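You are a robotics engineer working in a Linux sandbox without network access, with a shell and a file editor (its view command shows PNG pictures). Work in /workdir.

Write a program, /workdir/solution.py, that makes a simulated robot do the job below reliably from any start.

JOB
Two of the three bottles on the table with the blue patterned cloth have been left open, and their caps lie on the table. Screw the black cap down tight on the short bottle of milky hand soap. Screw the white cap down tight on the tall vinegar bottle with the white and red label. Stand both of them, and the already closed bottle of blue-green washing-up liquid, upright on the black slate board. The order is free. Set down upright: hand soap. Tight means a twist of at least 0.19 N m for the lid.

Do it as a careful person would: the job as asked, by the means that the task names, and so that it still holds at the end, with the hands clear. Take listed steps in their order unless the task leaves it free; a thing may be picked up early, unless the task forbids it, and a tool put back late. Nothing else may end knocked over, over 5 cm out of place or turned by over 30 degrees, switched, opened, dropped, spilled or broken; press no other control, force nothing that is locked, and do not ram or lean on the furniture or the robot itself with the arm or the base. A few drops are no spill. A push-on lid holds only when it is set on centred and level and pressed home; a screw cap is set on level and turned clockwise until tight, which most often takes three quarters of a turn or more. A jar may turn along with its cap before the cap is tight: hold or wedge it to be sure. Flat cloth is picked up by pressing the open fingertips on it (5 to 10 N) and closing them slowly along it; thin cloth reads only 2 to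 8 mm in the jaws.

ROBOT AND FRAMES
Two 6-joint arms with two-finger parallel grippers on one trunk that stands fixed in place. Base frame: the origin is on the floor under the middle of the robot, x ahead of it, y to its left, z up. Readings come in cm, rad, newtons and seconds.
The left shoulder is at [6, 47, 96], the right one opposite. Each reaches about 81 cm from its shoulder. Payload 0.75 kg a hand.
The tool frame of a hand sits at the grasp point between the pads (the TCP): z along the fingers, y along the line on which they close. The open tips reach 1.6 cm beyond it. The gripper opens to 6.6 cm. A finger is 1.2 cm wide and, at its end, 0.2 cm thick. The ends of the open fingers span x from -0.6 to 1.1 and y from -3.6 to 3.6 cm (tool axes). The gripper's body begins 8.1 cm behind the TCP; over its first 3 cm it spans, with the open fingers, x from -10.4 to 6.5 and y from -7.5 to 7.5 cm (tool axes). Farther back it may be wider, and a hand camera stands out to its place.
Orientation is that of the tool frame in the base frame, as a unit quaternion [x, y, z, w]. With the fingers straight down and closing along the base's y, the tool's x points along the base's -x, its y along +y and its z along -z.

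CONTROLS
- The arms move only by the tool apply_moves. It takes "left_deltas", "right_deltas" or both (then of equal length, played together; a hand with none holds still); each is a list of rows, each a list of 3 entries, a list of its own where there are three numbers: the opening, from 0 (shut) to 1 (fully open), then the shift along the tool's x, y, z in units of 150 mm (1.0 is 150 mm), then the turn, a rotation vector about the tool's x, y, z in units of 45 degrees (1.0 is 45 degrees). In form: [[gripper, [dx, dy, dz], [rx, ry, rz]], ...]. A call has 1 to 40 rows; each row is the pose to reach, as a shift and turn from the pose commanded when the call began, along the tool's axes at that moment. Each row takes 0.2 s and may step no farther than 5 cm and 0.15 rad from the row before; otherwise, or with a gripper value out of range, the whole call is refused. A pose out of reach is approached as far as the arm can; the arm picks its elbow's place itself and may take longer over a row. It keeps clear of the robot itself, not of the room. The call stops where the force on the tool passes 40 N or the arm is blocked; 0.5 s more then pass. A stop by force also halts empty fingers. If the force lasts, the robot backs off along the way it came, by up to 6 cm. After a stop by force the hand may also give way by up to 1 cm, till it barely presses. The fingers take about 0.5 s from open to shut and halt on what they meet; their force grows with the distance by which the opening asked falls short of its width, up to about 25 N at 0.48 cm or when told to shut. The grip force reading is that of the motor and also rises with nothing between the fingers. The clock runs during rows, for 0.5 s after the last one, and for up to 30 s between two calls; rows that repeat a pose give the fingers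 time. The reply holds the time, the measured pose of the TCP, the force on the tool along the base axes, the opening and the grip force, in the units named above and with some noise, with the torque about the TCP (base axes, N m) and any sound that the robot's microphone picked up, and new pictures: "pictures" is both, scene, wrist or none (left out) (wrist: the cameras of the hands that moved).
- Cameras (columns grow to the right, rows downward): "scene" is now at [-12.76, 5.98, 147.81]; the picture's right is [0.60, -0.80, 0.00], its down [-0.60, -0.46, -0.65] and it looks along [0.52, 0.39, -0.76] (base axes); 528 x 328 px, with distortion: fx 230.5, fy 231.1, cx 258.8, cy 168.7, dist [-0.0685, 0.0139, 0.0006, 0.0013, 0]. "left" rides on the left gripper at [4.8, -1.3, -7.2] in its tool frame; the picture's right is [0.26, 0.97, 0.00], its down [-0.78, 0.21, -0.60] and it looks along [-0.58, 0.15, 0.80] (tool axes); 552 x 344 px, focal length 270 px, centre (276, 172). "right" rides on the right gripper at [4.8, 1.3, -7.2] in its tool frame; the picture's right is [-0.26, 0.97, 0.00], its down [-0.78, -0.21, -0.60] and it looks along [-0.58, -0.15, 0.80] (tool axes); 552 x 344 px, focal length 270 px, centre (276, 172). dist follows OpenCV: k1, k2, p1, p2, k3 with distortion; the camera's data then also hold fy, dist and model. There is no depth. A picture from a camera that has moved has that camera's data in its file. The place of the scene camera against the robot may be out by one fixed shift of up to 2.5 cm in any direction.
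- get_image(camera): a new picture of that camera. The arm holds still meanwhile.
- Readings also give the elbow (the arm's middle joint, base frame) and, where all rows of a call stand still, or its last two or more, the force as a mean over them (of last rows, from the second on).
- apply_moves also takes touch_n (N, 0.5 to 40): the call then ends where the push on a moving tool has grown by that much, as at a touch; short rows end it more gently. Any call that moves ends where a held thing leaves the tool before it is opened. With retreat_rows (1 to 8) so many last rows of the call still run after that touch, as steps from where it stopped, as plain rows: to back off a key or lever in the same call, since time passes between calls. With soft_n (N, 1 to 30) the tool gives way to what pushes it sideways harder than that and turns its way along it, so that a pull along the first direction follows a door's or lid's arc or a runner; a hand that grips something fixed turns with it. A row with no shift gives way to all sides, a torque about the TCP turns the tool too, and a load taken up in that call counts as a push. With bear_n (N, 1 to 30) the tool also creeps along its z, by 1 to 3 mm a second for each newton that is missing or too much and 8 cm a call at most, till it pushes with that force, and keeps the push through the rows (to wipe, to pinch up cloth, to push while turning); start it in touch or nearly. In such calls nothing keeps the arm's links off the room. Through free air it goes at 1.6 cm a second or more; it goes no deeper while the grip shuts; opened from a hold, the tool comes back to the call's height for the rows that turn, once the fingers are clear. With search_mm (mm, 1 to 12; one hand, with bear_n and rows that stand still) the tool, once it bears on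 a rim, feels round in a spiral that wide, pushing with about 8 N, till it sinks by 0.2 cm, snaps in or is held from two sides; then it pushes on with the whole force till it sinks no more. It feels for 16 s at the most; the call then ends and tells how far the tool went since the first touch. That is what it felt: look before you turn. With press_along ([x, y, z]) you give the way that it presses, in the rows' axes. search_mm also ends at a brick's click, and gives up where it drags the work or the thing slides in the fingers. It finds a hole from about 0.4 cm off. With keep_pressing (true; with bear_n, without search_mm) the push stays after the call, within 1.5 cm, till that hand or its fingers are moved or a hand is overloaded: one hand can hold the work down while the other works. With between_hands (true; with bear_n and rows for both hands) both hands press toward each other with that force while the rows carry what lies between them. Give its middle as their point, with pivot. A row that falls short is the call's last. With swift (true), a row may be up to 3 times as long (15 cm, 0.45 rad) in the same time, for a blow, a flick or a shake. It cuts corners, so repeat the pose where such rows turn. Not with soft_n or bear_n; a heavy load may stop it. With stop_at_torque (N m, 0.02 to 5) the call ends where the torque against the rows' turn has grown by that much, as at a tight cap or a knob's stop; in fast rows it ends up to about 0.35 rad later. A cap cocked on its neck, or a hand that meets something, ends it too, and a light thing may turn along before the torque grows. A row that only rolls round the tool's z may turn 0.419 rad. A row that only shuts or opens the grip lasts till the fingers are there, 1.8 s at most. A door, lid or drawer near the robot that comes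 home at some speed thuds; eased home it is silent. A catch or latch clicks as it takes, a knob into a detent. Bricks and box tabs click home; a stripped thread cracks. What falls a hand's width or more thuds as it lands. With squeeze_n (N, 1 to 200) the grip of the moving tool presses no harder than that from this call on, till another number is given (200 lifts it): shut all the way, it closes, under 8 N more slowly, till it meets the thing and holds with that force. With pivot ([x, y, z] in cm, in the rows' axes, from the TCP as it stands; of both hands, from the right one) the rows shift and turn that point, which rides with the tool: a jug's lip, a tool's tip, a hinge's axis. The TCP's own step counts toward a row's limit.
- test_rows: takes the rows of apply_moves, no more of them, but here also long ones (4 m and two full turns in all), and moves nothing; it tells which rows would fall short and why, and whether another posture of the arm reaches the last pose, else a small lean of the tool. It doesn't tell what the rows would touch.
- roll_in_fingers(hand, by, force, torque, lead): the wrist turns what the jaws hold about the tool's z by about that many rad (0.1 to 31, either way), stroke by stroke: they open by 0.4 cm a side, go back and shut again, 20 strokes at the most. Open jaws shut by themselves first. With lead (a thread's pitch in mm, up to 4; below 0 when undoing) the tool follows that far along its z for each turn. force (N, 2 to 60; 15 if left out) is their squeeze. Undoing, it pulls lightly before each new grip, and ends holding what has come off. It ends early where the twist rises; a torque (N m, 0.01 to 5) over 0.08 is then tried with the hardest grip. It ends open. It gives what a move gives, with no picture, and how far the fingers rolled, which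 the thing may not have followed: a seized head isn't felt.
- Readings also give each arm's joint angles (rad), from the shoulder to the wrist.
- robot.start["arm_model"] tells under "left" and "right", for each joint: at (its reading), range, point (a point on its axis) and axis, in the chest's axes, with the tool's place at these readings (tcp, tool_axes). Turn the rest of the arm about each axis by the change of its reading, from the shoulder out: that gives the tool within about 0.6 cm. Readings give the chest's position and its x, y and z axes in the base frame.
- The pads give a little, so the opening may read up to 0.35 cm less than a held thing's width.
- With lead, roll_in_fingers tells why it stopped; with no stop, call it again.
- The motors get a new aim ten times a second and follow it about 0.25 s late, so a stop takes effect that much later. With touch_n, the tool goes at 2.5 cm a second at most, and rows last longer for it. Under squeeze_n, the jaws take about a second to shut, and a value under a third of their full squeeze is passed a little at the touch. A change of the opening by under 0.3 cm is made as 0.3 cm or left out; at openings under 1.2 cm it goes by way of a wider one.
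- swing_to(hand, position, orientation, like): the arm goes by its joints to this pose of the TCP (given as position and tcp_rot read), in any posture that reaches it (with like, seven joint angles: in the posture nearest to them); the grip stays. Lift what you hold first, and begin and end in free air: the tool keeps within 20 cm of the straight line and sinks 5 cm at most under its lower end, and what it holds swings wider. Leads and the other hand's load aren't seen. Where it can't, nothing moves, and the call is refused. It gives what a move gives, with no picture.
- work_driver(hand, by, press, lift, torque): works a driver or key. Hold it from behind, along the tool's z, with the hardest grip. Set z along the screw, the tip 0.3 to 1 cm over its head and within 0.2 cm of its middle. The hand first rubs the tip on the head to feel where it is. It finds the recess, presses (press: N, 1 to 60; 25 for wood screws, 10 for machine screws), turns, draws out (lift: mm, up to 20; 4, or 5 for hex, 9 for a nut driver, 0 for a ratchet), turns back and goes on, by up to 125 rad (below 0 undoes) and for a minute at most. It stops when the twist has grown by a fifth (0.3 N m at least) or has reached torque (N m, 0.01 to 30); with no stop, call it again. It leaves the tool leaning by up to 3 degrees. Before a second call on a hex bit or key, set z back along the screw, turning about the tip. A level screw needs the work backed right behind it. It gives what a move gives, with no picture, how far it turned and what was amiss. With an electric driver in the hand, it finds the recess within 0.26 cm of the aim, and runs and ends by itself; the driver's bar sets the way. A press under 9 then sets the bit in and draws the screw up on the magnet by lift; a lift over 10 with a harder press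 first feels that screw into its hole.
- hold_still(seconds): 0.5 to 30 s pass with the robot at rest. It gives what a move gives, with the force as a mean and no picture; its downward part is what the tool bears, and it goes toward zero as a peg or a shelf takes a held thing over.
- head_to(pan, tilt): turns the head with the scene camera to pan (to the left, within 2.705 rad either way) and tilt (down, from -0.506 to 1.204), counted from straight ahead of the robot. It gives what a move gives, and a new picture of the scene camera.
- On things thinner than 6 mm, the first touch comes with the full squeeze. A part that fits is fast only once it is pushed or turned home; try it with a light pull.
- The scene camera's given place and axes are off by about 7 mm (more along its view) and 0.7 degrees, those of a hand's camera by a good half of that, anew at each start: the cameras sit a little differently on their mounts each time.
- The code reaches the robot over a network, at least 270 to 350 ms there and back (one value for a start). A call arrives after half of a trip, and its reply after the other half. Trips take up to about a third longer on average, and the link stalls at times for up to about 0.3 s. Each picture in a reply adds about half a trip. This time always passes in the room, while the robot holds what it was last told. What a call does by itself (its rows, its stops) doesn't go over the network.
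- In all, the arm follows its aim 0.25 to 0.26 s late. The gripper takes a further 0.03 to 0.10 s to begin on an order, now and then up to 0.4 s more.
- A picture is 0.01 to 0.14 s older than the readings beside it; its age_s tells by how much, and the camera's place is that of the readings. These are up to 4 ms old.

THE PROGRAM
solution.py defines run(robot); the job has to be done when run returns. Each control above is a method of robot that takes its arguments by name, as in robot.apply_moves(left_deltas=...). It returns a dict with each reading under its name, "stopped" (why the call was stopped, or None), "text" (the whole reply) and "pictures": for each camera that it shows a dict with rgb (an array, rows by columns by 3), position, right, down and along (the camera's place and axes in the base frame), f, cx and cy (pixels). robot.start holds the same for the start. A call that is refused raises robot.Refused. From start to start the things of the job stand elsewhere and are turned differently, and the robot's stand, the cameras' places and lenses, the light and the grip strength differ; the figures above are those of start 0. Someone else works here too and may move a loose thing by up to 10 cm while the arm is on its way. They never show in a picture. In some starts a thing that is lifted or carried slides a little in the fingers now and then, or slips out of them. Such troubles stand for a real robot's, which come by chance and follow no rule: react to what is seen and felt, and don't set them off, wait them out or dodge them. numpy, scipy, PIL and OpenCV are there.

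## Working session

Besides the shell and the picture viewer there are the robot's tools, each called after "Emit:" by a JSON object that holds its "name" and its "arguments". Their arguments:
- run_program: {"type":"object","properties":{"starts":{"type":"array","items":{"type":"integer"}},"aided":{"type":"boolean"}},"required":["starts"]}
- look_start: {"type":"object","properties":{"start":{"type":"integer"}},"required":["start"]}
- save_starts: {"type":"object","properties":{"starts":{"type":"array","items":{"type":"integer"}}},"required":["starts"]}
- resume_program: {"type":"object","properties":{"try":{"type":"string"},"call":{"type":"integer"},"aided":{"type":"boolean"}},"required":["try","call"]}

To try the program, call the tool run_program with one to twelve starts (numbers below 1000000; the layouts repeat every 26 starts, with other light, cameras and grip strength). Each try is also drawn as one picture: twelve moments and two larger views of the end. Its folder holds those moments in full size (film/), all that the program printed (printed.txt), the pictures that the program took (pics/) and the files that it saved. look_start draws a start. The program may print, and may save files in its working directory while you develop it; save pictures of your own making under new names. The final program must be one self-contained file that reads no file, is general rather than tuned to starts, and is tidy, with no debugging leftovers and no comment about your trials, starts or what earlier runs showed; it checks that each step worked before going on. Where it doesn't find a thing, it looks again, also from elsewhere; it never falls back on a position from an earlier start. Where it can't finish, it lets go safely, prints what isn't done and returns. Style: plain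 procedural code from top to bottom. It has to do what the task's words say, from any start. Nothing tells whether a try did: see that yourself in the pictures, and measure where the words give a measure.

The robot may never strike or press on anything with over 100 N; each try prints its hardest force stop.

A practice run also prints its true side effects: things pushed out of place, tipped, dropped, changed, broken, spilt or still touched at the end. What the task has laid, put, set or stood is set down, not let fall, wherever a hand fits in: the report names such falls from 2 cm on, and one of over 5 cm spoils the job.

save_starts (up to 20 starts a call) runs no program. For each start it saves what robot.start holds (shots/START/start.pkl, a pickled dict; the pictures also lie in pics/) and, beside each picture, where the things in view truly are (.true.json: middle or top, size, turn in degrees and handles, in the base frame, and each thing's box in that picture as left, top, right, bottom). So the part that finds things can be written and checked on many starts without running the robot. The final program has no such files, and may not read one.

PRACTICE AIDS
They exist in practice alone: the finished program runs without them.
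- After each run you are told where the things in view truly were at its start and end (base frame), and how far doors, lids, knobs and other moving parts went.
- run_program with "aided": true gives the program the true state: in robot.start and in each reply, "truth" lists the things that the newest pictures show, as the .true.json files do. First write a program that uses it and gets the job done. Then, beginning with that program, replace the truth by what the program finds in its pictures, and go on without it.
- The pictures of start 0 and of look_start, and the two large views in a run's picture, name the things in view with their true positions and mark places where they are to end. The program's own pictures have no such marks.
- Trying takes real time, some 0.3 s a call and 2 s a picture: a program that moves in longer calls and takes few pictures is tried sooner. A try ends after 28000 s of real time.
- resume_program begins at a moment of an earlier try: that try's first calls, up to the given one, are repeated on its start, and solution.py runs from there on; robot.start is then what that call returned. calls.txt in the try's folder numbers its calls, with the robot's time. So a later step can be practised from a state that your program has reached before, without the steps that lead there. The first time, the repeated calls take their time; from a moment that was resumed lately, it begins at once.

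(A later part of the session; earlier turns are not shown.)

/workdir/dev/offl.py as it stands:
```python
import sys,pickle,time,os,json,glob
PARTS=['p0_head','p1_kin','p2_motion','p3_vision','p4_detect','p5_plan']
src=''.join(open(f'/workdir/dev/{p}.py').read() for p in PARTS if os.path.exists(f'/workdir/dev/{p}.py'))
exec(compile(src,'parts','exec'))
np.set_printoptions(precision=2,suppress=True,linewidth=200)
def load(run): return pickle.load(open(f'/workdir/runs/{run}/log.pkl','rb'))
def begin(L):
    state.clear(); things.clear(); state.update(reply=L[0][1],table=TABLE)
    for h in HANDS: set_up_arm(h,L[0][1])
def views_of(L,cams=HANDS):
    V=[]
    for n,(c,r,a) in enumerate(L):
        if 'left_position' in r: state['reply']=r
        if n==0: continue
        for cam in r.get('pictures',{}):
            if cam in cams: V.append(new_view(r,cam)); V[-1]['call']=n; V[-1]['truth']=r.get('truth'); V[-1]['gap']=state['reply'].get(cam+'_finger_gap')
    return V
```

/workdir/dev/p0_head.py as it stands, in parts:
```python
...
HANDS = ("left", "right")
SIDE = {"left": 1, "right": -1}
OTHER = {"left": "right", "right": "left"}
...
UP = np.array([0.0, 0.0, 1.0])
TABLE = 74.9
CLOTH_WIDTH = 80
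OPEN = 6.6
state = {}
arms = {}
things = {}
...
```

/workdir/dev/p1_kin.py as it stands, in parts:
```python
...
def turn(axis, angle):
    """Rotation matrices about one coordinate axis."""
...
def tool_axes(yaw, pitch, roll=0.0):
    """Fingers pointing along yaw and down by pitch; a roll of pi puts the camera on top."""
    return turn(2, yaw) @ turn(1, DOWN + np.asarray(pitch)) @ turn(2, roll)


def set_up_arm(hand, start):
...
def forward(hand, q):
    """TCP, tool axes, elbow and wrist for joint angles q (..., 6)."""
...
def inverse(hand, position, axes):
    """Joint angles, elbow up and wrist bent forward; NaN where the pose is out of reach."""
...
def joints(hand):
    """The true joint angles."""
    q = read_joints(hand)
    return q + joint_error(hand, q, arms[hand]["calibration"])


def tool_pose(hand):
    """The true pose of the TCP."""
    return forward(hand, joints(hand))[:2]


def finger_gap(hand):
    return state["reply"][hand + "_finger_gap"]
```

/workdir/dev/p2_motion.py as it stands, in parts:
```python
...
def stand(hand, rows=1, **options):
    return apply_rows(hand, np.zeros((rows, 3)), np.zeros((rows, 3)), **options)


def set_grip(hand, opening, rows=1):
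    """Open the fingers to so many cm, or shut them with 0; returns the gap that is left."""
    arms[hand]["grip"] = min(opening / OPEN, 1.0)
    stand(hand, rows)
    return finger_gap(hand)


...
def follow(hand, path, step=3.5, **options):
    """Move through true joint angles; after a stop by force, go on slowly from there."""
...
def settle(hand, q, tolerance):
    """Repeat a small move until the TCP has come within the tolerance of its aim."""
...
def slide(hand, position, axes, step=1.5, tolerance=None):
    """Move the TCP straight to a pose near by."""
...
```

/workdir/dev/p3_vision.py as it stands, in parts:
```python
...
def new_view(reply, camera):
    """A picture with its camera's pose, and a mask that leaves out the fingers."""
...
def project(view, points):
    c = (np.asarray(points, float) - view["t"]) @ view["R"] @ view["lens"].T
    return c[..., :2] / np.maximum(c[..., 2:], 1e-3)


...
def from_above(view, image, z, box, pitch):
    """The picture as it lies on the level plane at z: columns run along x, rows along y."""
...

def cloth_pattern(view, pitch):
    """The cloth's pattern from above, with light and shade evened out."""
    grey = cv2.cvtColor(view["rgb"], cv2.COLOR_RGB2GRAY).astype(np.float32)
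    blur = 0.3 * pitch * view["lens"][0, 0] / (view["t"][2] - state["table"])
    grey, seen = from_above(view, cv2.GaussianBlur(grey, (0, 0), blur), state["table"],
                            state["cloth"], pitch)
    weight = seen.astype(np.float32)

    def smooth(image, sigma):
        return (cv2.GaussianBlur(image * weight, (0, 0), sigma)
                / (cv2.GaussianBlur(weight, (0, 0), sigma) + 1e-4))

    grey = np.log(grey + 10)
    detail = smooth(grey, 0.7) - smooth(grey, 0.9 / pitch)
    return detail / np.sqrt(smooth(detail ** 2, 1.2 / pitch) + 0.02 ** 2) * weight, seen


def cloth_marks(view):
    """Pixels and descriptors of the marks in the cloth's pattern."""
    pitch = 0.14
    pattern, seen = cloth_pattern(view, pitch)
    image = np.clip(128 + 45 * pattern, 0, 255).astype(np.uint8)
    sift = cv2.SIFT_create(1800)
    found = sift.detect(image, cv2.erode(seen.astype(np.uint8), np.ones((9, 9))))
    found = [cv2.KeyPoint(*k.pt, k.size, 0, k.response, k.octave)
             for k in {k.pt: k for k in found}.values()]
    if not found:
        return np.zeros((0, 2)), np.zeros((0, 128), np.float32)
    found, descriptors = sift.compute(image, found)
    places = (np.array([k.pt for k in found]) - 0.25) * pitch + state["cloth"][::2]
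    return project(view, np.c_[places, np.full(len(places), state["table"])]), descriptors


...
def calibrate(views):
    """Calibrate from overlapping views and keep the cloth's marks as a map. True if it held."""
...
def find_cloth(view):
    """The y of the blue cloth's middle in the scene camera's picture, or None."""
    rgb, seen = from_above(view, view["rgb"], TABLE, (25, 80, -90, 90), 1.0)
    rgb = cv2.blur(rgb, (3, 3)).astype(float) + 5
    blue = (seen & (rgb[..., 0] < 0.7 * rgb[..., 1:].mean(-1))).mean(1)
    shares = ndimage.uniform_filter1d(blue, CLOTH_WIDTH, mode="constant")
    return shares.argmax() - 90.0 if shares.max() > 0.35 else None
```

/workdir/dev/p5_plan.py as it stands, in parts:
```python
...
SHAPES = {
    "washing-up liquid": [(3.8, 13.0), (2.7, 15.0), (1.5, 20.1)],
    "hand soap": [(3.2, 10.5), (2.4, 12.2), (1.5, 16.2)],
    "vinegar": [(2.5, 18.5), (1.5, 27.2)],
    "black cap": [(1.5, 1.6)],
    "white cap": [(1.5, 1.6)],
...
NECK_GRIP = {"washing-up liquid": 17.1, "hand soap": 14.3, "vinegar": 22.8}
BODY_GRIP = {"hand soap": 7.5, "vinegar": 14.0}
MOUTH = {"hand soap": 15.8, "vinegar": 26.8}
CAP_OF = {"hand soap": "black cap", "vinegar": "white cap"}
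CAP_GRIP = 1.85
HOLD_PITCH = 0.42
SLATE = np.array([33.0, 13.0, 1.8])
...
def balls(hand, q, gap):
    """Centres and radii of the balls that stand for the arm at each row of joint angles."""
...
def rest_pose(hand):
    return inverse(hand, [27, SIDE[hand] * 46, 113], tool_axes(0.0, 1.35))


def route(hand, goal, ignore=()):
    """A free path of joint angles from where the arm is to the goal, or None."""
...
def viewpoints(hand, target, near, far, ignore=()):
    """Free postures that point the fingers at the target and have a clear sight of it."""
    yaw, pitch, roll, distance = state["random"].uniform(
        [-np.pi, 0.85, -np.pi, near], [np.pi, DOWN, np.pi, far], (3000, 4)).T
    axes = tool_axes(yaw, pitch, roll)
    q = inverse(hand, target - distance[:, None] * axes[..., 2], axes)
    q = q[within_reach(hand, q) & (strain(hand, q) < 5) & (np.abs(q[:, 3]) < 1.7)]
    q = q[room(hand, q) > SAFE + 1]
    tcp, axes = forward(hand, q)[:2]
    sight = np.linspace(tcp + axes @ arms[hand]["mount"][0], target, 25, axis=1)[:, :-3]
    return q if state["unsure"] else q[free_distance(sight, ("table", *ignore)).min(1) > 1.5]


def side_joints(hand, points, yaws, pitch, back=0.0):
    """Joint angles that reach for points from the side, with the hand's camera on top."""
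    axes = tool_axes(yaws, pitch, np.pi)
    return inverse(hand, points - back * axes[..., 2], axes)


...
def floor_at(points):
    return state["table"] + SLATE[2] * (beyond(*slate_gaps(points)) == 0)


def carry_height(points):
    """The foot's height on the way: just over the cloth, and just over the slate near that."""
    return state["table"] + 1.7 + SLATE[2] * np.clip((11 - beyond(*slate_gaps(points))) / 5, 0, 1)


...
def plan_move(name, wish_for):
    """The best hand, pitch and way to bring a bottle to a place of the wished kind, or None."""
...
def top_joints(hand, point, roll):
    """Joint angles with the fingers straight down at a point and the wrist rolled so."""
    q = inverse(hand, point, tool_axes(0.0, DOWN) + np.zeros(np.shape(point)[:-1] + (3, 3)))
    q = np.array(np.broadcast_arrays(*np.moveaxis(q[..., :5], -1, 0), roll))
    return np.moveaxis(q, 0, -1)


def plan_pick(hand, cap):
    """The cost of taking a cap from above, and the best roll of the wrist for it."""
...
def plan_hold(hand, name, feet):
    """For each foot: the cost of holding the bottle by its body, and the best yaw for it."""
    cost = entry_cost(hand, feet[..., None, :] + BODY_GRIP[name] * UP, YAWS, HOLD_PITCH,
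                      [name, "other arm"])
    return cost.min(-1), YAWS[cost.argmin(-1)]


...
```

```bash
cd /workdir/dev; cat > p4_detect.py <<'E'


# ---------------------------------------------------------------- finding things

# Colours as ranges of log brightness and of log red over green.
DARK = (2.0, 4.4, -0.2, 0.4)
WHITE = (4.5, 6.0, -0.2, 0.2)
CREAM = (4.0, 6.0, -0.15, 0.28)
PALE = (4.3, 6.0, -0.38, -0.02)
RED_OR_LABEL = (2.5, 6.0, -0.15, 2.0)
# What shows of each thing: upright cylinders as radius, bottom, top, colour and kind.
LOOKS = {
    "washing-up liquid": [(1.5, 18.5, 20.1, PALE, "solid"), (2.0, 0.5, 9.5, PALE, "filled")],
    "hand soap": [(3.1, 0.2, 6.2, CREAM, "solid")],
    "vinegar": [(2.45, 0.2, 9.2, RED_OR_LABEL, "solid"), (1.5, 24.8, 25.2, CREAM, "ring")],
    "black cap": [(1.5, 0, 1.6, DARK, "solid")],
    "white cap": [(1.5, 0, 1.6, WHITE, "solid")],
}
ROUND = np.linspace(-np.pi, np.pi, 24, endpoint=False) + np.pi / 24


def colours_at(view, points):
    """Log colours where the points fall in the picture; NaN where they are hidden."""
    if "log" not in view:
        view["log"] = np.log(cv2.GaussianBlur(view["rgb"].astype(np.float32), (0, 0), 0.6) + 6)
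        view["log"][view["mask"] < 255] = np.nan
    pixels = project(view, points).astype(np.float32)
    return cv2.remap(view["log"], pixels, None, cv2.INTER_LINEAR, borderValue=(np.nan,) * 3)


def likeness(colours, colour):
    brightness, redness = colours[..., 1], colours[..., 0] - colours[..., 1]
    margins = [(brightness - colour[0]) / 0.4, (colour[1] - brightness) / 0.4,
               (redness - colour[2]) / 0.1, (colour[3] - redness) / 0.1]
    return np.clip(np.min(margins, axis=0) + 0.7, 0, 1)


def contrast(a, b):
    d = a - b
    return np.tanh((d[..., 1] / 0.4) ** 2 + ((d[..., 0] - d[..., 1:].mean(-1)) / 0.25) ** 2)


def outline(view, feet, radius, bottom, top):
    """Points and outward normals along the outline of an upright cylinder on each foot."""
    toward = view["t"][:2] - feet[:, :2]
    flank = np.arccos(np.minimum(radius / np.linalg.norm(toward, axis=1, keepdims=True), 1))
    angles, heights = ROUND + 0 * flank, np.where(np.abs(ROUND) < flank, bottom, top)
    if top - bottom > 2:
        rungs = np.where(flank > 0.8, np.linspace(bottom, top, 6)[1:-1], top)
        angles = np.c_[angles, flank + 0 * rungs, -flank + 0 * rungs]
        heights = np.c_[heights, rungs, rungs]
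    angles = angles + np.arctan2(toward[:, 1:], toward[:, :1])
    normals = np.stack([np.cos(angles), np.sin(angles), 0 * angles], -1)
    return feet[:, None] + radius * normals + heights[..., None] * UP, normals


def support(view, feet, part, reach):
    """For each foot: the share of a part's outline that the picture bears out, and that it shows."""
    radius, bottom, top, colour, kind = part
    points, normals = outline(view, feet, radius, bottom, top)
    pixel = np.linalg.norm(points - view["t"], axis=-1, keepdims=True) / view["lens"][0, 0]
    step = normals * np.maximum(reach, 1.3 * pixel)
    outside = colours_at(view, points + step)
    if top - bottom < 2:
        points = outline(view, feet, radius, top, top)[0]
    core = colours_at(view, points - 0.7 * radius * normals)
    if kind == "ring":
        inside = colours_at(view, points - 0.15 * normals)
        fit = likeness(inside, colour) * contrast(inside, core)
    else:
        inside = colours_at(view, points - step)
        fit = likeness(inside, colour) * likeness(core, colour)
    if kind != "filled":
        fit *= contrast(inside, outside)
    seen = np.isfinite(fit).mean(1)
    return np.nan_to_num(fit).mean(1) ** 2 / (seen + 1e-6), seen


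def scores(views, feet, parts, reach):
    total = 1.0
    for part in parts:
        shown, seen = np.sum([support(view, feet, part, reach) for view in views], axis=0)
        total = total * shown / np.maximum(seen + 0.12 * (len(views) - 1), 0.6)
    return total ** (1 / len(parts))


def grid(centre, half, step):
    x, y = np.meshgrid(*(c + np.arange(-h, h + 1e-6, step) for c, h in zip(centre, half)))
    return np.c_[x.ravel(), y.ravel(), np.zeros(x.size)]


def looks_of(name):
    if name in state["capped"] and name in CAP_OF:
        return [LOOKS[name][0], (1.5, MOUTH[name] - 1.2, MOUTH[name] + 0.4, *LOOKS[CAP_OF[name]][0][3:])]
    return LOOKS[name]


def best_foot(name, views, feet):
    """The likeliest of the feet for a thing, refined, and its score."""
    feet = feet + floor_at(feet)[:, None] * UP
    parts = looks_of(name)
    if len(feet) > 2000:
        tops = np.array([likeness(colours_at(view, feet[None] + parts[0][2] * UP), parts[0][3])[0]
                         for view in views])
        feet = feet[np.argsort(-np.nansum(tops, 0) / (np.isfinite(tops).sum(0) + 1))[:4000]]
    rough = scores(views, feet, parts, 0.3)
    feet = feet[rough.argmax()] + grid((0, 0), (0.4, 0.4), 0.05)
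    fine = scores(views, feet, parts, 0.12)
    return feet[fine >= 0.95 * fine.max()].mean(0), rough.max()


def find_anywhere(name, views):
    return best_foot(name, views, grid((51, state["middle"]), (33, 40), 0.42))


def find_slate(views):
    """The pose of the slate that best covers the dark part of the cloth, and its score."""
    pitch, box = 0.5, (22, 92, state["middle"] - 42, state["middle"] + 42)
    dark, count = 0.0, 0.3
    for view in views:
        rgb, seen = from_above(view, view["rgb"], state["table"] + SLATE[2], box, pitch)
        dark = dark + seen * (2 * likeness(np.log(cv2.blur(rgb, (2, 2), anchor=(0, 0)) + 6.0), DARK) - 1)
        count = count + seen
    spots = grid((0, 0), (20, 20), pitch)[:, :2]
    best = (-1.0, None)
    for yaw in np.radians(np.arange(-89, 91, 1.5)):
        gap = (np.abs(spots @ turn(2, yaw)[:2, :2]) - SLATE[:2] / 2).max(1).reshape(81, 81)
        template = np.clip(-gap / 0.3, -1, 1) * (gap < 2.5)
        match = cv2.filter2D(dark / count, -1, template / np.abs(template).sum(), borderType=cv2.BORDER_CONSTANT)
        score, spot = cv2.minMaxLoc(match)[1::2]
        if score > best[0]:
            best = score, (np.array(spot) * pitch + box[::2], yaw)
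    return best[::-1]
E
cat > p6_act.py <<'E'


# ---------------------------------------------------------------- looking

def take_view(hand):
    """A picture from the hand's camera, with the other arm masked out."""
    stand(hand, pictures="wrist")
    view, other = new_view(state["reply"], hand), OTHER[hand]
    centres, radii = balls(other, joints(other)[None], finger_gap(other))
    depths = (centres[0] - view["t"]) @ view["R"][:, 2]
    for pixel, depth, radius in zip(project(view, centres[0]), depths, radii):
        if depth > radius + 2:
            cv2.circle(view["mask"], pixel.astype(int).tolist(), int(view["lens"][0, 0] * radius / depth), 0, -1)
    return view


def go(hand, goal, ignore=()):
    path = route(hand, goal, ignore)
    if path is None or not follow(hand, path):
        raise RuntimeError(f"the {hand} arm has no free way")


def rest(hand):
    if np.abs(joints(hand) - rest_pose(hand)).max() > 0.08:
        go(hand, rest_pose(hand))


def survey(hand):
    """Views over the whole cloth from postures that differ as much as they can."""
    chosen = [joints(hand)]
    for x, y in ((34, 0), (60, 0), (34, -15), (34, 15), (42, -8), (58, 8), (42, 8)):
        q = viewpoints(hand, np.array([x, state["middle"] + y, TABLE]), 34, 52)
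        if len(q):
            apart = np.linalg.norm((q[:, None] - chosen) * [2, 2, 2, 1, 1.5, 0.5], axis=-1).min(1)
            chosen.append(q[apart.argmax()])
    views = []
    for q in sorted(chosen[1:], key=lambda q: q[5]):
        go(hand, q)
        views.append(take_view(hand))
    rest(hand)
    return views


def confirm(name, view):
    """Refine a thing's place from a near view; fails if it is no longer there."""
    foot, score = best_foot(name, [view], grid(things[name], (1.8, 1.8), 0.3))
    note('confirm', name, foot - things[name], score)
    if score < 0.1:
        raise RuntimeError(f"the {name} is not where it was")
    things[name] = foot


# ---------------------------------------------------------------- handling

def reach_in(hand, name, height, yaw, pitch):
    """Come at a bottle from the side, look at it once more, and shut the fingers on it."""
    axes = tool_axes(yaw, pitch, np.pi)
    set_grip(hand, OPEN)
    go(hand, side_joints(hand, things[name] + height * UP, yaw, pitch, 8.0))
    confirm(name, take_view(hand))
    point = things[name] + height * UP
    slide(hand, point - 5 * axes[:, 2], axes, tolerance=0.12)
    slide(hand, point, axes, 1.0, tolerance=0.15)
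    note('before grip', name, tool_pose(hand)[0] - point)
    gap = set_grip(hand, 0, 3)
    take_view(hand)
    note('gripped', name, gap, tool_pose(hand)[0] - point)
    return gap


def draw_back(hand):
    set_grip(hand, OPEN, 2)
    tcp, axes = tool_pose(hand)
    slide(hand, tcp - 8 * axes[:, 2], axes)


def move_bottle(name, plan):
    hand, pitch, way = plan["hand"], plan["pitch"], plan["way"]
    note('move', name, hand, pitch, way[0], way[-1], plan['cost'])
    rest(OTHER[hand])
    reach_in(hand, name, NECK_GRIP[name], way[0, 2], pitch)
    way[0, :2] = things[name][:2]
    way[1:-1] = (way[:-2] + 2 * way[1:-1] + way[2:]) / 4
    path = side_joints(hand, np.c_[way[:, :2], carry_height(way) + NECK_GRIP[name]], way[:, 2], pitch)
    follow(hand, path[0], 0.7)
    settle(hand, path[0], 0.3)
    for k in range(1, len(path), 7):
        follow(hand, path[k:k + 7], 1.5)
        take_view(hand)
        note('carry', name, finger_gap(hand), tool_pose(hand)[0] - forward(hand, path[k:k + 7][-1])[0])
    settle(hand, path[-1], 0.2)
    foot = np.r_[way[-1, :2], floor_at(way[-1])]
    slide(hand, foot + (NECK_GRIP[name] - 0.2) * UP, tool_axes(way[-1, 2], pitch, np.pi), 0.4)
    take_view(hand)
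    note('down', name, tool_pose(hand)[0] - foot - NECK_GRIP[name] * UP)
    draw_back(hand)
    things[name] = foot
    confirm(name, take_view(hand))


def pick_cap(hand, cap):
    roll = plan_pick(hand, cap)[1]
    set_grip(hand, 5.0)
    go(hand, top_joints(hand, things[cap] + (CAP_GRIP + 6) * UP, roll))
    confirm(cap, take_view(hand))
    for up, tolerance in ((2.2, 0.08), (0, 0.08)):
        q = top_joints(hand, things[cap] + (CAP_GRIP + up) * UP, roll)
        slide(hand, *forward(hand, q)[:2], 1.0, tolerance)
        take_view(hand)
    note('before grip', cap, tool_pose(hand)[0] - things[cap])
    gap = set_grip(hand, 0, 3)
    note('gripped', cap, gap, tool_pose(hand)[0] - things[cap])
    tcp, axes = tool_pose(hand)
    slide(hand, tcp + 4 * UP, axes)
    take_view(hand)
    del things[cap]


def cap_bottle(name):
    hand = min(HANDS, key=lambda h: np.linalg.norm((things[name] - arms[h]["shoulder"])[:2]))
    holder = OTHER[hand]
    rest(holder)
    pick_cap(hand, CAP_OF[name])
    roll = 2.8 * SIDE[hand]
    above = things[name] + (MOUTH[name] + 5.3) * UP
    axes = forward(hand, top_joints(hand, above, roll))[1]
    go(hand, top_joints(hand, above - 2.0 * axes[:, 0], roll))
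    take_view(hand)
    reach_in(holder, name, BODY_GRIP[name], plan_hold(holder, name, things[name])[1], HOLD_PITCH)
    take_view(hand)
    checkpoint('held', name=name, hand=hand, roll=roll)
    raise RuntimeError('so far')


def get_bearings():
    for hand in HANDS:
        follow(hand, rest_pose(hand))
    state["middle"] = find_cloth(new_view(call("head_to", pan=0.0, tilt=0.9), "scene"))
    views = survey("left") + survey("right")
    ok = calibrate(views)
    note('calibrated', ok, state['middle'], state['table'], state['dbg2'])
    state["slate"], score = find_slate(views)
    note('slate', state['slate'][0], np.degrees(state['slate'][1]), score)
    for name in SHAPES:
        things[name], score = find_anywhere(name, views)
        note('found', name, things[name], score)
    state["unsure"] = False
    checkpoint('bearings')


def work():
    for name in NECK_GRIP:
        if name not in state["capped"]:
            move_bottle(name, plan_move(name, work_places))
            checkpoint('at work place')
            cap_bottle(name)
        move_bottle(name, plan_move(name, slate_places))


def run(robot):
    state.update(robot=robot, reply=robot.start, table=TABLE, slate=None, unsure=True,
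                 capped={"washing-up liquid"}, random=np.random.default_rng(0))
    for hand in HANDS:
        set_up_arm(hand, robot.start)
    get_bearings()
    work()
E
cat > devhook.py <<'E'


# ======== development only
import pickle, traceback, time, os
np.set_printoptions(precision=2,suppress=True,linewidth=200)
LOG=[]; BASE=[0]
_call=call
def call(control,**a):
    r=_call(control,**a)
    LOG.append((control,r,{k:v for k,v in a.items() if not k.endswith('deltas')}))
    if 'truth' in r: state['truth']=r['truth']
    if r.get('stopped'): print('   [%d] stopped:'%ncall(),r['stopped'][:150])
    for l in r['text'].split('\n'):
        if 'sound' in l or 'heard' in l or 'microphone' in l: print('   [%d]'%ncall(),l)
    return r
def ncall(): return BASE[0]+len(LOG)
def fmt(a): return '%.2f'%a if isinstance(a,(float,np.floating)) else str(a)
def tr(name):
    key={'washing-up liquid':'washing-up','hand soap':'hand','vinegar':'vinegar'}.get(name)
    for t in state.get('truth',[]):
        if key and t['name'].startswith(key): return ' true %s tilt %s yaw %s'%(t['centre'],t['tilt'],t['yaw'])
    return ''
def note(*a): print('[%d %.0fs]'%(ncall(),state['reply']['time_s']),*[fmt(x) for x in a],tr(a[1]) if len(a)>1 and isinstance(a[1],str) else '')
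VIEWS=[]
_take=take_view
def take_view(hand):
    v=_take(hand)
    VIEWS.append(dict(v,call=ncall(),truth=state['reply'].get('truth'),things=dict(things),capped=set(state['capped']),slate=state['slate'],pose=tool_pose(hand),gap=finger_gap(hand),by=traceback.extract_stack()[-2].name))
    return v
def checkpoint(label,**k):
    print('== checkpoint',ncall(),label)
    pickle.dump(({a:b for a,b in state.items() if a!='robot'},arms,things,k),open('ckpt_%d.pkl'%ncall(),'wb'))
def restore(robot,run,n):
    s,a,t,k=pickle.load(open(f'/workdir/runs/{run}/ckpt_{n}.pkl','rb'))
    state.update(s); arms.update(a); things.update(t); state.update(robot=robot,reply=robot.start); BASE[0]=n
    return k
def dump():
    for c,r,a in LOG:
        for cam in HANDS: r.get('pictures',{}).pop(cam,None)
    pickle.dump([('start',state['robot'].start,{})]+LOG,open('log.pkl','wb'))
    pickle.dump((VIEWS,{a:b for a,b in state.items() if a!='robot'},arms),open('views.pkl','wb'))
_run=run
def main(robot): _run(robot)
def run(robot):
    t=time.time()
    try: main(robot)
    except Exception: traceback.print_exc()
    dump(); print('real',round(time.time()-t))
E
cat > build.sh <<'E'
#!/bin/sh
cd /workdir/dev; cat p0_head.py p1_kin.py p2_motion.py p3_vision.py p4_detect.py p5_plan.py p6_act.py devhook.py "$@" > ../solution.py; python3 -m py_compile ../solution.py
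E
chmod +x build.sh; ./build.sh
```

```text
(no output)
```

Emit:
{"name": "run_program", "arguments": {"starts": [4], "aided": true}}

```text
start 4: the program ran to its end; ended at 101 s after 33 calls; force stops 0; side effects: none; picture: runs/013_start4/film.png
truly, at the start (base frame, cm): washing-up liquid bottle middle [27.8, -3.7, 84.8], turned -110.0 degrees; slate board middle [58.5, 4.8, 75.8], turned -178.0 degrees; hand soap bottle middle [37.0, 19.0, 82.8], turned 0.0 degrees; vinegar cleaner bottle middle [37.0, -9.0, 88.3], turned 0.0 degrees; lid middle [27.8, -3.7, 94.2], turned -110.0 degrees; lid middle [27.0, -12.0, 75.7], turned 0.0 degrees; lid middle [27.0, 22.0, 75.7], turned 0.0 degrees
truly, at the end (base frame, cm): washing-up liquid bottle middle [27.8, -3.7, 84.8], turned -110.0 degrees; slate board middle [58.5, 4.8, 75.8], turned -178.0 degrees; hand soap bottle middle [37.0, 19.0, 82.8], turned 0.0 degrees; vinegar cleaner bottle middle [37.0, -9.0, 88.3], turned 0.0 degrees; lid middle [27.0, 22.0, 75.7], turned 0.0 degrees
Traceback (most recent call last):
  File "solution.py", line 1095, in run
    try: main(robot)
         ~~~~^^^^^^^
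  File "solution.py", line 1092, in main
    def main(robot): _run(robot)
                     ~~~~^^^^^^^
  File "solution.py", line 1048, in run
    get_bearings()
    ~~~~~~~~~~~~^^
  File "solution.py", line 1023, in get_bearings
    ok = calibrate(views)
  File "solution.py", line 418, in calibrate
    marks = [cloth_marks(view) for view in views]
             ~~~~~~~~~~~^^^^^^
  File "solution.py", line 337, in cloth_marks
    pattern, seen = cloth_pattern(view, pitch)
                    ~~~~~~~~~~~~~^^^^^^^^^^^^^
  File "solution.py", line 322, in cloth_pattern
    state["cloth"], pitch)
    ~~~~~^^^^^^^^^
KeyError: 'cloth'
real 129
```

```bash
cd /workdir/dev; python3 - <<'E'
s=open('p3_vision.py').read()
s=s.replace('''    grey, seen = from_above(view, cv2.GaussianBlur(grey, (0, 0), blur), state["table"],
                            state["cloth"], pitch)''','''    grey, seen = from_above(view, cv2.GaussianBlur(grey, (0, 0), blur), state["table"], cloth_box(), pitch)''')
s=s.replace('state["cloth"][::2]','cloth_box()[::2]')
s=s.replace('def cloth_pattern(','''def cloth_box():
    return 18.0, 90.0, state["middle"] - CLOTH_WIDTH / 2 - 2, state["middle"] + CLOTH_WIDTH / 2 + 2


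def cloth_pattern(''')
open('p3_vision.py','w').write(s)
s=open('p4_detect.py').read()
s=s.replace('(22, 92, state["middle"] - 42, state["middle"] + 42)','cloth_box()')
open('p4_detect.py','w').write(s)
E
sed -i "s/'p5_plan'\]/'p5_plan','p6_act']/" offl.py
cat >> offl.py <<'E'
def note(*a): print(*a)
def loadv(run):
    V,st,ar=pickle.load(open(f'/workdir/runs/{run}/views.pkl','rb')); state.clear(); state.update(st); arms.update(ar); return V
def gam(v,g=0.75): return (255*(v['rgb'][:,:,::-1]/255.)**g).astype(np.uint8)
def sheet(ims,cols,sc=1.0):
    ims=[cv2.resize(i,None,fx=sc,fy=sc,interpolation=cv2.INTER_AREA if sc<1 else cv2.INTER_CUBIC) for i in ims]
    while len(ims)%cols: ims.append(ims[0]*0)
    cv2.imwrite('/workdir/pics/t.png',np.vstack([np.hstack(ims[i:i+cols]) for i in range(0,len(ims),cols)]))
E
cat > sv.py <<'E'
from offl import *
# sv.py run cols scale [first last | list]
V=loadv(sys.argv[1]); print(len(V),[(i,v['call'],v['camera'][0],v['by']) for i,v in enumerate(V)] if not sys.argv[4:] else '')
idx=eval('np.r_['+sys.argv[4]+']') if sys.argv[4:] else range(len(V)); ims=[]
for i in idx:
    v=V[i]; im=gam(v); cv2.putText(im,'%d c%d %s %s'%(i,v['call'],v['camera'][0],v['by']),(5,18),0,0.65,(0,255,255),2); ims.append(im)
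sheet(ims,int(sys.argv[2]),float(sys.argv[3]))
E
cat > t_b.py <<'E'
from offl import *
import cProfile,pstats
V=loadv('013_start4'); t=time.time()
print(calibrate(V),state['dbg2'],state['table'],time.time()-t); x,sd=state['dbg']; print(np.degrees(sd[:6]),np.degrees(sd[16:22]),sd[10:13],x[33:].reshape(-1,6).std(0)*[1,1,1,57,57,57])
state['slate'],s=find_slate(V); print(state['slate'],s,time.time()-t)
for n in SHAPES: print(n,find_anywhere(n,V),time.time()-t)
t=time.time(); q=viewpoints('left',np.array([34,5,TABLE]),34,52); print(len(q),time.time()-t)
t=time.time(); r=route('left',q[0]); print(len(r),time.time()-t)
E
python3 -W ignore t_b.py; python3 sv.py 013_start4 4 0.7 0:14; cat ../runs/013_start4/calls.txt | tr '\n' ' '
```

```text
True [833, 644, 317, 351, 734, 738, 866, 671, 303, 618, 539, 300, 439, 465] 75.20449067845632 11.018561124801636
[0.07 0.11 0.9  0.05 0.09 0.35] [0.06 0.15 0.7  0.07 0.12 0.35] [0.03 0.04 0.1 ] [0.01 0.02 0.04 0.04 0.05 0.05]
(array([57.,  5.]), np.float64(-0.008726646259971648)) 0.5946327915476157 11.524824142456055
washing-up liquid (array([27.07, -3.71, 75.2 ]), np.float64(0.45974841573210323)) 13.384718418121338
hand soap (array([36.4 , 18.91, 75.2 ]), np.float64(0.6768677427454926)) 14.37574553489685
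vinegar (array([36.11, -8.94, 75.2 ]), np.float64(0.28920424302477715)) 16.266271352767944
black cap (array([26.39, 21.89, 75.2 ]), np.float64(0.7165496639665253)) 17.15330719947815
white cap (array([ 26.13, -11.96,  75.2 ]), np.float64(0.6919804059183435)) 18.03711175918579
361 0.029769420623779297
1 0.01258230209350586
14 
1 2.7 s apply_moves 2 6.4 s apply_moves 3 7.9 s head_to 4 16.1 s apply_moves 5 17.2 s apply_moves 6 21.0 s apply_moves 7 22.1 s apply_moves 8 26.6 s apply_moves 9 27.6 s apply_moves 10 32.7 s apply_moves 11 33.8 s apply_moves 12 40.4 s apply_moves 13 41.5 s apply_moves 14 45.1 s apply_moves 15 46.2 s apply_moves 16 49.8 s apply_moves 17 50.9 s apply_moves 18 55.7 s apply_moves 19 64.1 s apply_moves 20 65.2 s apply_moves 21 68.5 s apply_moves 22 69.5 s apply_moves 23 74.0 s apply_moves 24 75.2 s apply_moves 25 79.9 s apply_moves 26 80.9 s apply_moves 27 85.7 s apply_moves 28 86.7 s apply_moves 29 91.8 s apply_moves 30 92.9 s apply_moves 31 96.1 s apply_moves 32 97.2 s apply_moves 33 101.1 s apply_moves 
```

View /workdir/pics/t.png

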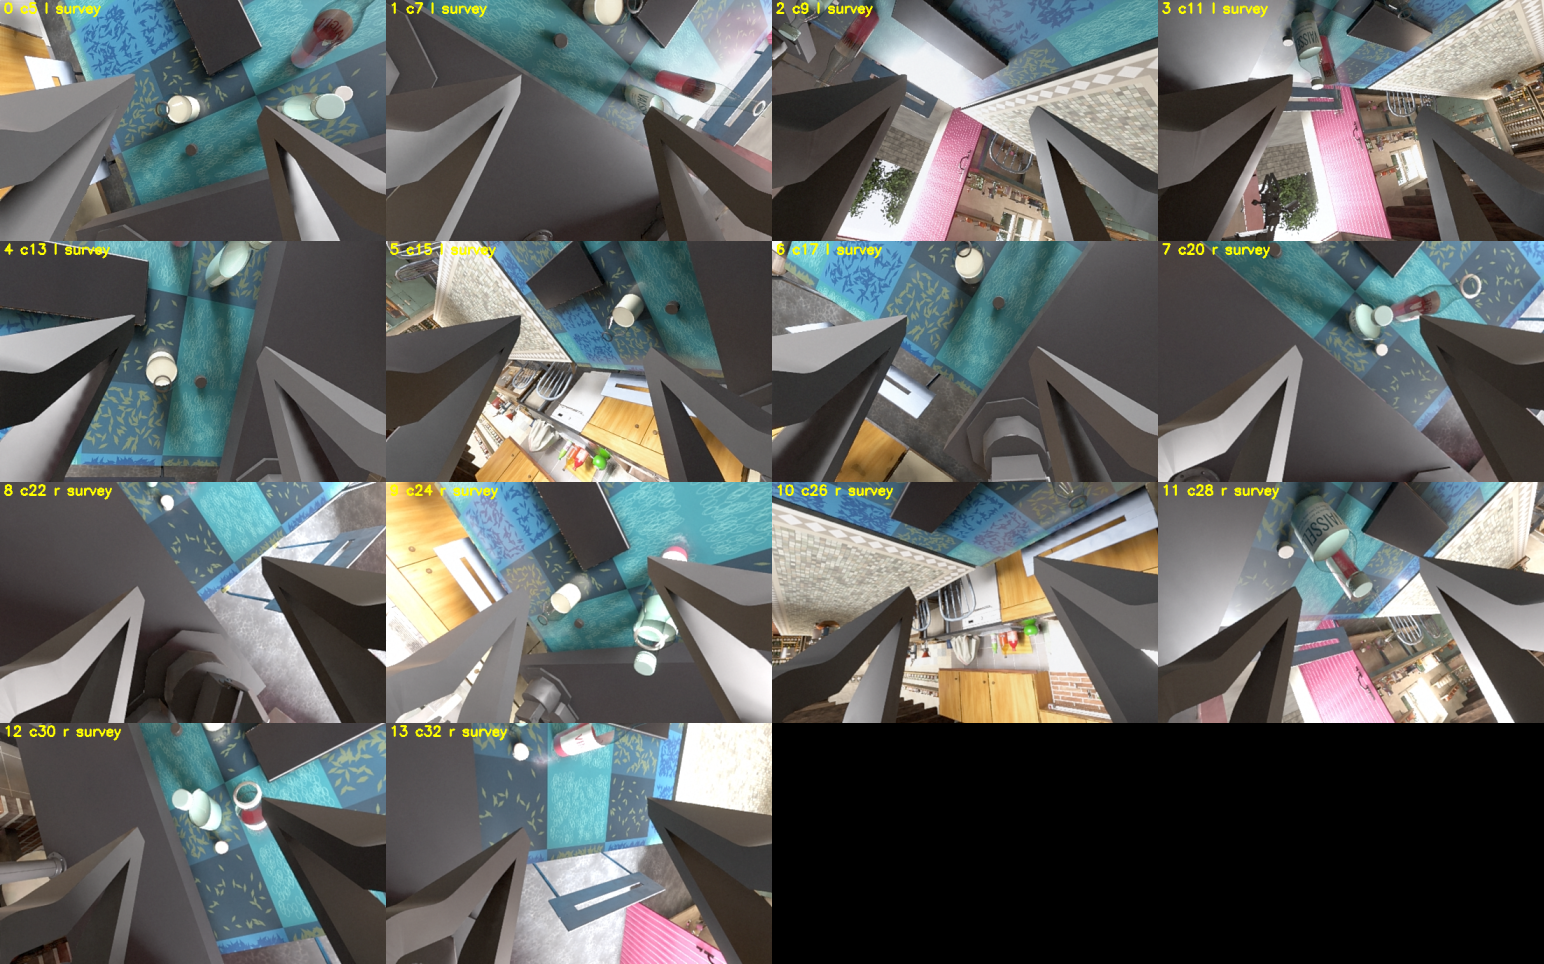

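```bash
cd /workdir/dev; python3 - <<'E'
s=open('p5_plan.py').read()
s=s.replace('''    axes = tool_axes(yaw, pitch, roll)
    q = inverse(hand, target - distance[:, None] * axes[..., 2], axes)
''','''    aim = tool_axes(yaw, pitch, roll)
    axes = aim @ turn(1, 0.25)
    q = inverse(hand, target - distance[:, None] * aim[..., 2] - axes @ arms[hand]["mount"][0], axes)
''').replace('[-np.pi, 0.85, -np.pi, near]','[-np.pi, 0.95, -np.pi, near]').replace('"""Free postures that point the fingers at the target and have a clear sight of it."""','"""Free postures in which the hand\'s camera has a clear sight of the target."""')
open('p5_plan.py','w').write(s)
s=open('p6_act.py').read()
s=s.replace('TABLE]), 34, 52)','TABLE]), 40, 56)')
open('p6_act.py','w').write(s)
E
./build.sh
```

```text
(no output)
```

Emit:
{"name": "run_program", "arguments": {"starts": [4], "aided": true}}

```text
start 4: the program ran to its end; ended at 263 s after 113 calls; force stops 1, the hardest at 40 N; side effects: hand soap/cap is still touched; picture: runs/014_start4/film.png
truly, at the start (base frame, cm): washing-up liquid bottle middle [27.8, -3.7, 84.8], turned -110.0 degrees; slate board middle [58.5, 4.8, 75.8], turned -178.0 degrees; hand soap bottle middle [37.0, 19.0, 82.8], turned 0.0 degrees; vinegar cleaner bottle middle [37.0, -9.0, 88.3], turned 0.0 degrees; lid middle [27.8, -3.7, 94.2], turned -110.0 degrees; lid middle [27.0, -12.0, 75.7], turned 0.0 degrees; lid middle [27.0, 22.0, 75.7], turned 0.0 degrees
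truly, at the end (base frame, cm): washing-up liquid bottle middle [65.0, 4.7, 86.6], turned -70.0 degrees; slate board middle [58.5, 4.8, 75.8], turned -178.0 degrees; hand soap bottle middle [34.2, 11.3, 82.8], turned 0.0 degrees; vinegar cleaner bottle middle [37.0, -9.0, 88.3], turned 0.0 degrees; lid middle [33.3, 13.3, 94.9], turned 113.0 degrees; lid middle [65.0, 4.7, 96.0], turned -70.0 degrees; lid middle [27.0, -12.0, 75.7], turned 0.0 degrees
9.1] tilt 1 yaw -141.0
[50 156s] carry washing-up liquid 1.50 [-0.01 -0.08 -0.9 ]  true [45.8, 1.8, 87.7] tilt 1 yaw -112.0
[52 160s] carry washing-up liquid 1.50 [-0.17  0.02  0.9 ]  true [56.4, 5.3, 89.6] tilt 1 yaw -90.0
[54 164s] carry washing-up liquid 1.50 [ 0.03 -0.2  -0.28]  true [65.7, 5.0, 88.3] tilt 1 yaw -72.0
   [60] stopped: stopped in row 2 (left hand): the force on the tool passed its limit at 40 N (the readings are from after the stop); the commanded pose is now the mea
[65 179s] down washing-up liquid [-0.04 -0.21  0.75]  true [65.7, 4.9, 87.7] tilt 1 yaw -72.0
[68 184s] confirm washing-up liquid [-0.74 -0.67  0.  ] 0.21  true [65.0, 4.7, 86.6] tilt 0 yaw -70.0
[68 184s] move hand soap left 0.30 [36.44 18.9  -2.09] [33.44 11.4  -2.09] 19.81  true [37.0, 19.0, 82.8] tilt 0 yaw 0.0
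[71 192s] confirm hand soap [-0.12  0.05  0.  ] 0.95  true [37.0, 19.0, 82.8] tilt 0 yaw 0.0
[74 198s] before grip hand soap [-0.   -0.02  0.07]  true [37.0, 19.0, 82.8] tilt 0 yaw 0.0
[76 201s] gripped hand soap 2.12 [-0.02 -0.03  0.04]  true [37.0, 19.0, 82.8] tilt 0 yaw 0.0
[80 207s] carry hand soap 2.12 [ 0.04 -0.11 -0.09]  true [34.2, 11.4, 85.7] tilt 0 yaw 0.0
[82 212s] down hand soap [0.1  0.02 0.17]  true [34.3, 11.4, 82.9] tilt 1 yaw 0.0
[85 217s] confirm hand soap [ 0.1 -0.1  0. ] 0.90  true [34.2, 11.3, 82.8] tilt 0 yaw 0.0
== checkpoint 85 at work place
[88 224s] confirm black cap [-0.2   0.05 -0.  ] 1.00 
[107 250s] before grip black cap [0.   0.04 1.84] 
[108 251s] gripped black cap 2.84 [ 0.14 -0.03  1.84] 
Traceback (most recent call last):
  File "solution.py", line 1099, in run
    try: main(robot)
         ~~~~^^^^^^^
  File "solution.py", line 1096, in main
    def main(robot): _run(robot)
                     ~~~~^^^^^^^
  File "solution.py", line 1053, in run
    work()
    ~~~~^^
  File "solution.py", line 1043, in work
    cap_bottle(name)
    ~~~~~~~~~~^^^^^^
  File "solution.py", line 1016, in cap_bottle
    reach_in(holder, name, BODY_GRIP[name], plan_hold(holder, name, things[name])[1], HOLD_PITCH)
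    ~~~~~~~~^^^^^^^^^^^^^^^^^^^^^^^^^^^^^^^^^^^^^^^^^^^^^^^^^^^^^^^^^^^^^^^^^^^^^^^^^^^^^^^^^^^^^
  File "solution.py", line 946, in reach_in
    go(hand, side_joints(hand, things[name] + height * UP, yaw, pitch, 8.0))
    ~~^^^^^^^^^^^^^^^^^^^^^^^^^^^^^^^^^^^^^^^^^^^^^^^^^^^^^^^^^^^^^^^^^^^^^^
  File "solution.py", line 907, in go
    raise RuntimeError(f"the {hand} arm has no free way")
RuntimeError: the right arm has no free way
real 549
```

```bash
cd /workdir/dev; head -22 ../runs/014_start4/printed.txt; python3 sv.py 014_start4 4 0.8 14:30; python3 - <<'E'
from offl import *
L=load('014_start4')
for n in range(55,67):
    c,r,a=L[n]; print(n,r['time_s'],r['left_position'],r['left_wrist_force'],r['left_joint angles'],r['left_finger_gap'],(r['stopped'] or '')[:400])
E
ls -la --time-style=full-iso ../runs/014_start4/pics | awk '{print $7,$9}' | sed -n '4,80p' | grep png | head -5
```

```text
[35 104s] calibrated True 6.00 75.13 [369, 747, 573, 387, 858, 668, 783, 606, 537, 531, 857, 849, 853, 759] 
[35 104s] slate [57.  5.] -0.50 0.80 
[35 104s] found washing-up liquid [27.18 -3.78 75.13] 0.52  true [27.8, -3.7, 84.8] tilt 0 yaw -110.0
[35 104s] found hand soap [36.44 18.9  75.13] 0.63  true [37.0, 19.0, 82.8] tilt 0 yaw 0.0
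[35 104s] found vinegar [36.29 -9.19 75.13] 0.38  true [37.0, -9.0, 88.3] tilt 0 yaw 0.0
[35 104s] found black cap [26.41 21.92 75.13] 0.71 
[35 104s] found white cap [ 26.22 -12.02  75.13] 0.59 
== checkpoint 35 bearings
[35 104s] move washing-up liquid left 0.30 [27.18 -3.78 -1.57] [64.68  5.22 -1.05] 26.66  true [27.8, -3.7, 84.8] tilt 0 yaw -110.0
[38 135s] confirm washing-up liquid [-0.13  0.28  0.  ] 0.76  true [27.8, -3.7, 84.8] tilt 0 yaw -110.0
[42 141s] before grip washing-up liquid [-0.06 -0.02 -0.05]  true [27.8, -3.7, 84.8] tilt 0 yaw -110.0
[44 144s] gripped washing-up liquid 1.50 [-0.14 -0.07 -0.08]  true [27.7, -3.9, 85.0] tilt 1 yaw -104.0
[48 152s] carry washing-up liquid 1.50 [0.09 0.28 0.54]  true [35.3, 0.7, 89.1] tilt 1 yaw -141.0
[50 156s] carry washing-up liquid 1.50 [-0.01 -0.08 -0.9 ]  true [45.8, 1.8, 87.7] tilt 1 yaw -112.0
[52 160s] carry washing-up liquid 1.50 [-0.17  0.02  0.9 ]  true [56.4, 5.3, 89.6] tilt 1 yaw -90.0
[54 164s] carry washing-up liquid 1.50 [ 0.03 -0.2  -0.28]  true [65.7, 5.0, 88.3] tilt 1 yaw -72.0
   [60] stopped: stopped in row 2 (left hand): the force on the tool passed its limit at 40 N (the readings are from after the stop); the commanded pose is now the mea
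[65 179s] down washing-up liquid [-0.04 -0.21  0.75]  true [65.7, 4.9, 87.7] tilt 1 yaw -72.0
[68 184s] confirm washing-up liquid [-0.74 -0.67  0.  ] 0.21  true [65.0, 4.7, 86.6] tilt 0 yaw -70.0
[68 184s] move hand soap left 0.30 [36.44 18.9  -2.09] [33.44 11.4  -2.09] 19.81  true [37.0, 19.0, 82.8] tilt 0 yaw 0.0
[71 192s] confirm hand soap [-0.12  0.05  0.  ] 0.95  true [37.0, 19.0, 82.8] tilt 0 yaw 0.0
[74 198s] before grip hand soap [-0.   -0.02  0.07]  true [37.0, 19.0, 82.8] tilt 0 yaw 0.0
32 
55 165.3 [65.64, 6.11, 95.41] [22.3, -11.2, -9.9] [0.463, 0.874, 0.0, 1.016, 1.534, 0.524, 1.461] 1.5 
56 166.6 [65.56, 6.01, 95.3] [25.0, -12.3, -12.0] [0.466, 0.874, 0.0, 1.018, 1.525, 0.517, 1.478] 1.5 
57 167.8 [65.55, 6.15, 95.07] [29.2, -16.0, -13.0] [0.464, 0.873, 0.0, 1.025, 1.525, 0.518, 1.471] 1.5 
58 169.1 [65.44, 6.13, 95.2] [4.2, -1.7, -16.7] [0.463, 0.873, 0.0, 1.021, 1.508, 0.525, 1.489] 1.5 
59 170.5 [65.61, 6.01, 95.67] [19.4, -8.9, -16.4] [0.466, 0.871, 0.0, 1.014, 1.524, 0.518, 1.475] 1.5 
60 171.9 [65.62, 6.01, 95.67] [-4.0, 1.6, -0.8] [0.466, 0.871, 0.0, 1.018, 1.536, 0.515, 1.461] 1.48 stopped in row 2 (left hand): the force on the tool passed its limit at 40 N (the readings are from after the stop); the commanded pose is now the measured one
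61 173.2 [65.57, 6.16, 95.22] [16.4, -9.4, -5.9] [0.464, 0.871, 0.0, 1.026, 1.532, 0.517, 1.461] 1.48 
62 174.5 [65.37, 6.06, 95.17] [-6.0, 4.3, -7.0] [0.466, 0.869, 0.0, 1.025, 1.51, 0.522, 1.492] 1.48 
63 175.7 [65.7, 6.1, 95.67] [4.4, -0.9, -9.4] [0.466, 0.869, 0.0, 1.018, 1.527, 0.511, 1.468] 1.48 
64 177.8 [65.52, 5.88, 94.96] [5.7, -1.5, 2.7] [0.466, 0.881, 0.0, 1.026, 1.588, 0.52, 1.4] 1.48 
65 178.9 [65.51, 5.87, 94.89] [3.9, 0.3, 1.1] [0.468, 0.881, 0.0, 1.028, 1.588, 0.52, 1.4] 1.48 
66 180.7 [65.51, 5.9, 94.71] [-4.7, 1.4, 0.7] [0.468, 0.883, 0.0, 1.03, 1.59, 0.517, 1.405] 6.6 
00:00:00.000000000 000_left.png
00:00:00.000000000 000_right.png
00:00:00.000000000 000_scene.png
00:00:00.000000000 004_scene.png
00:00:00.000000000 007_left.png
```

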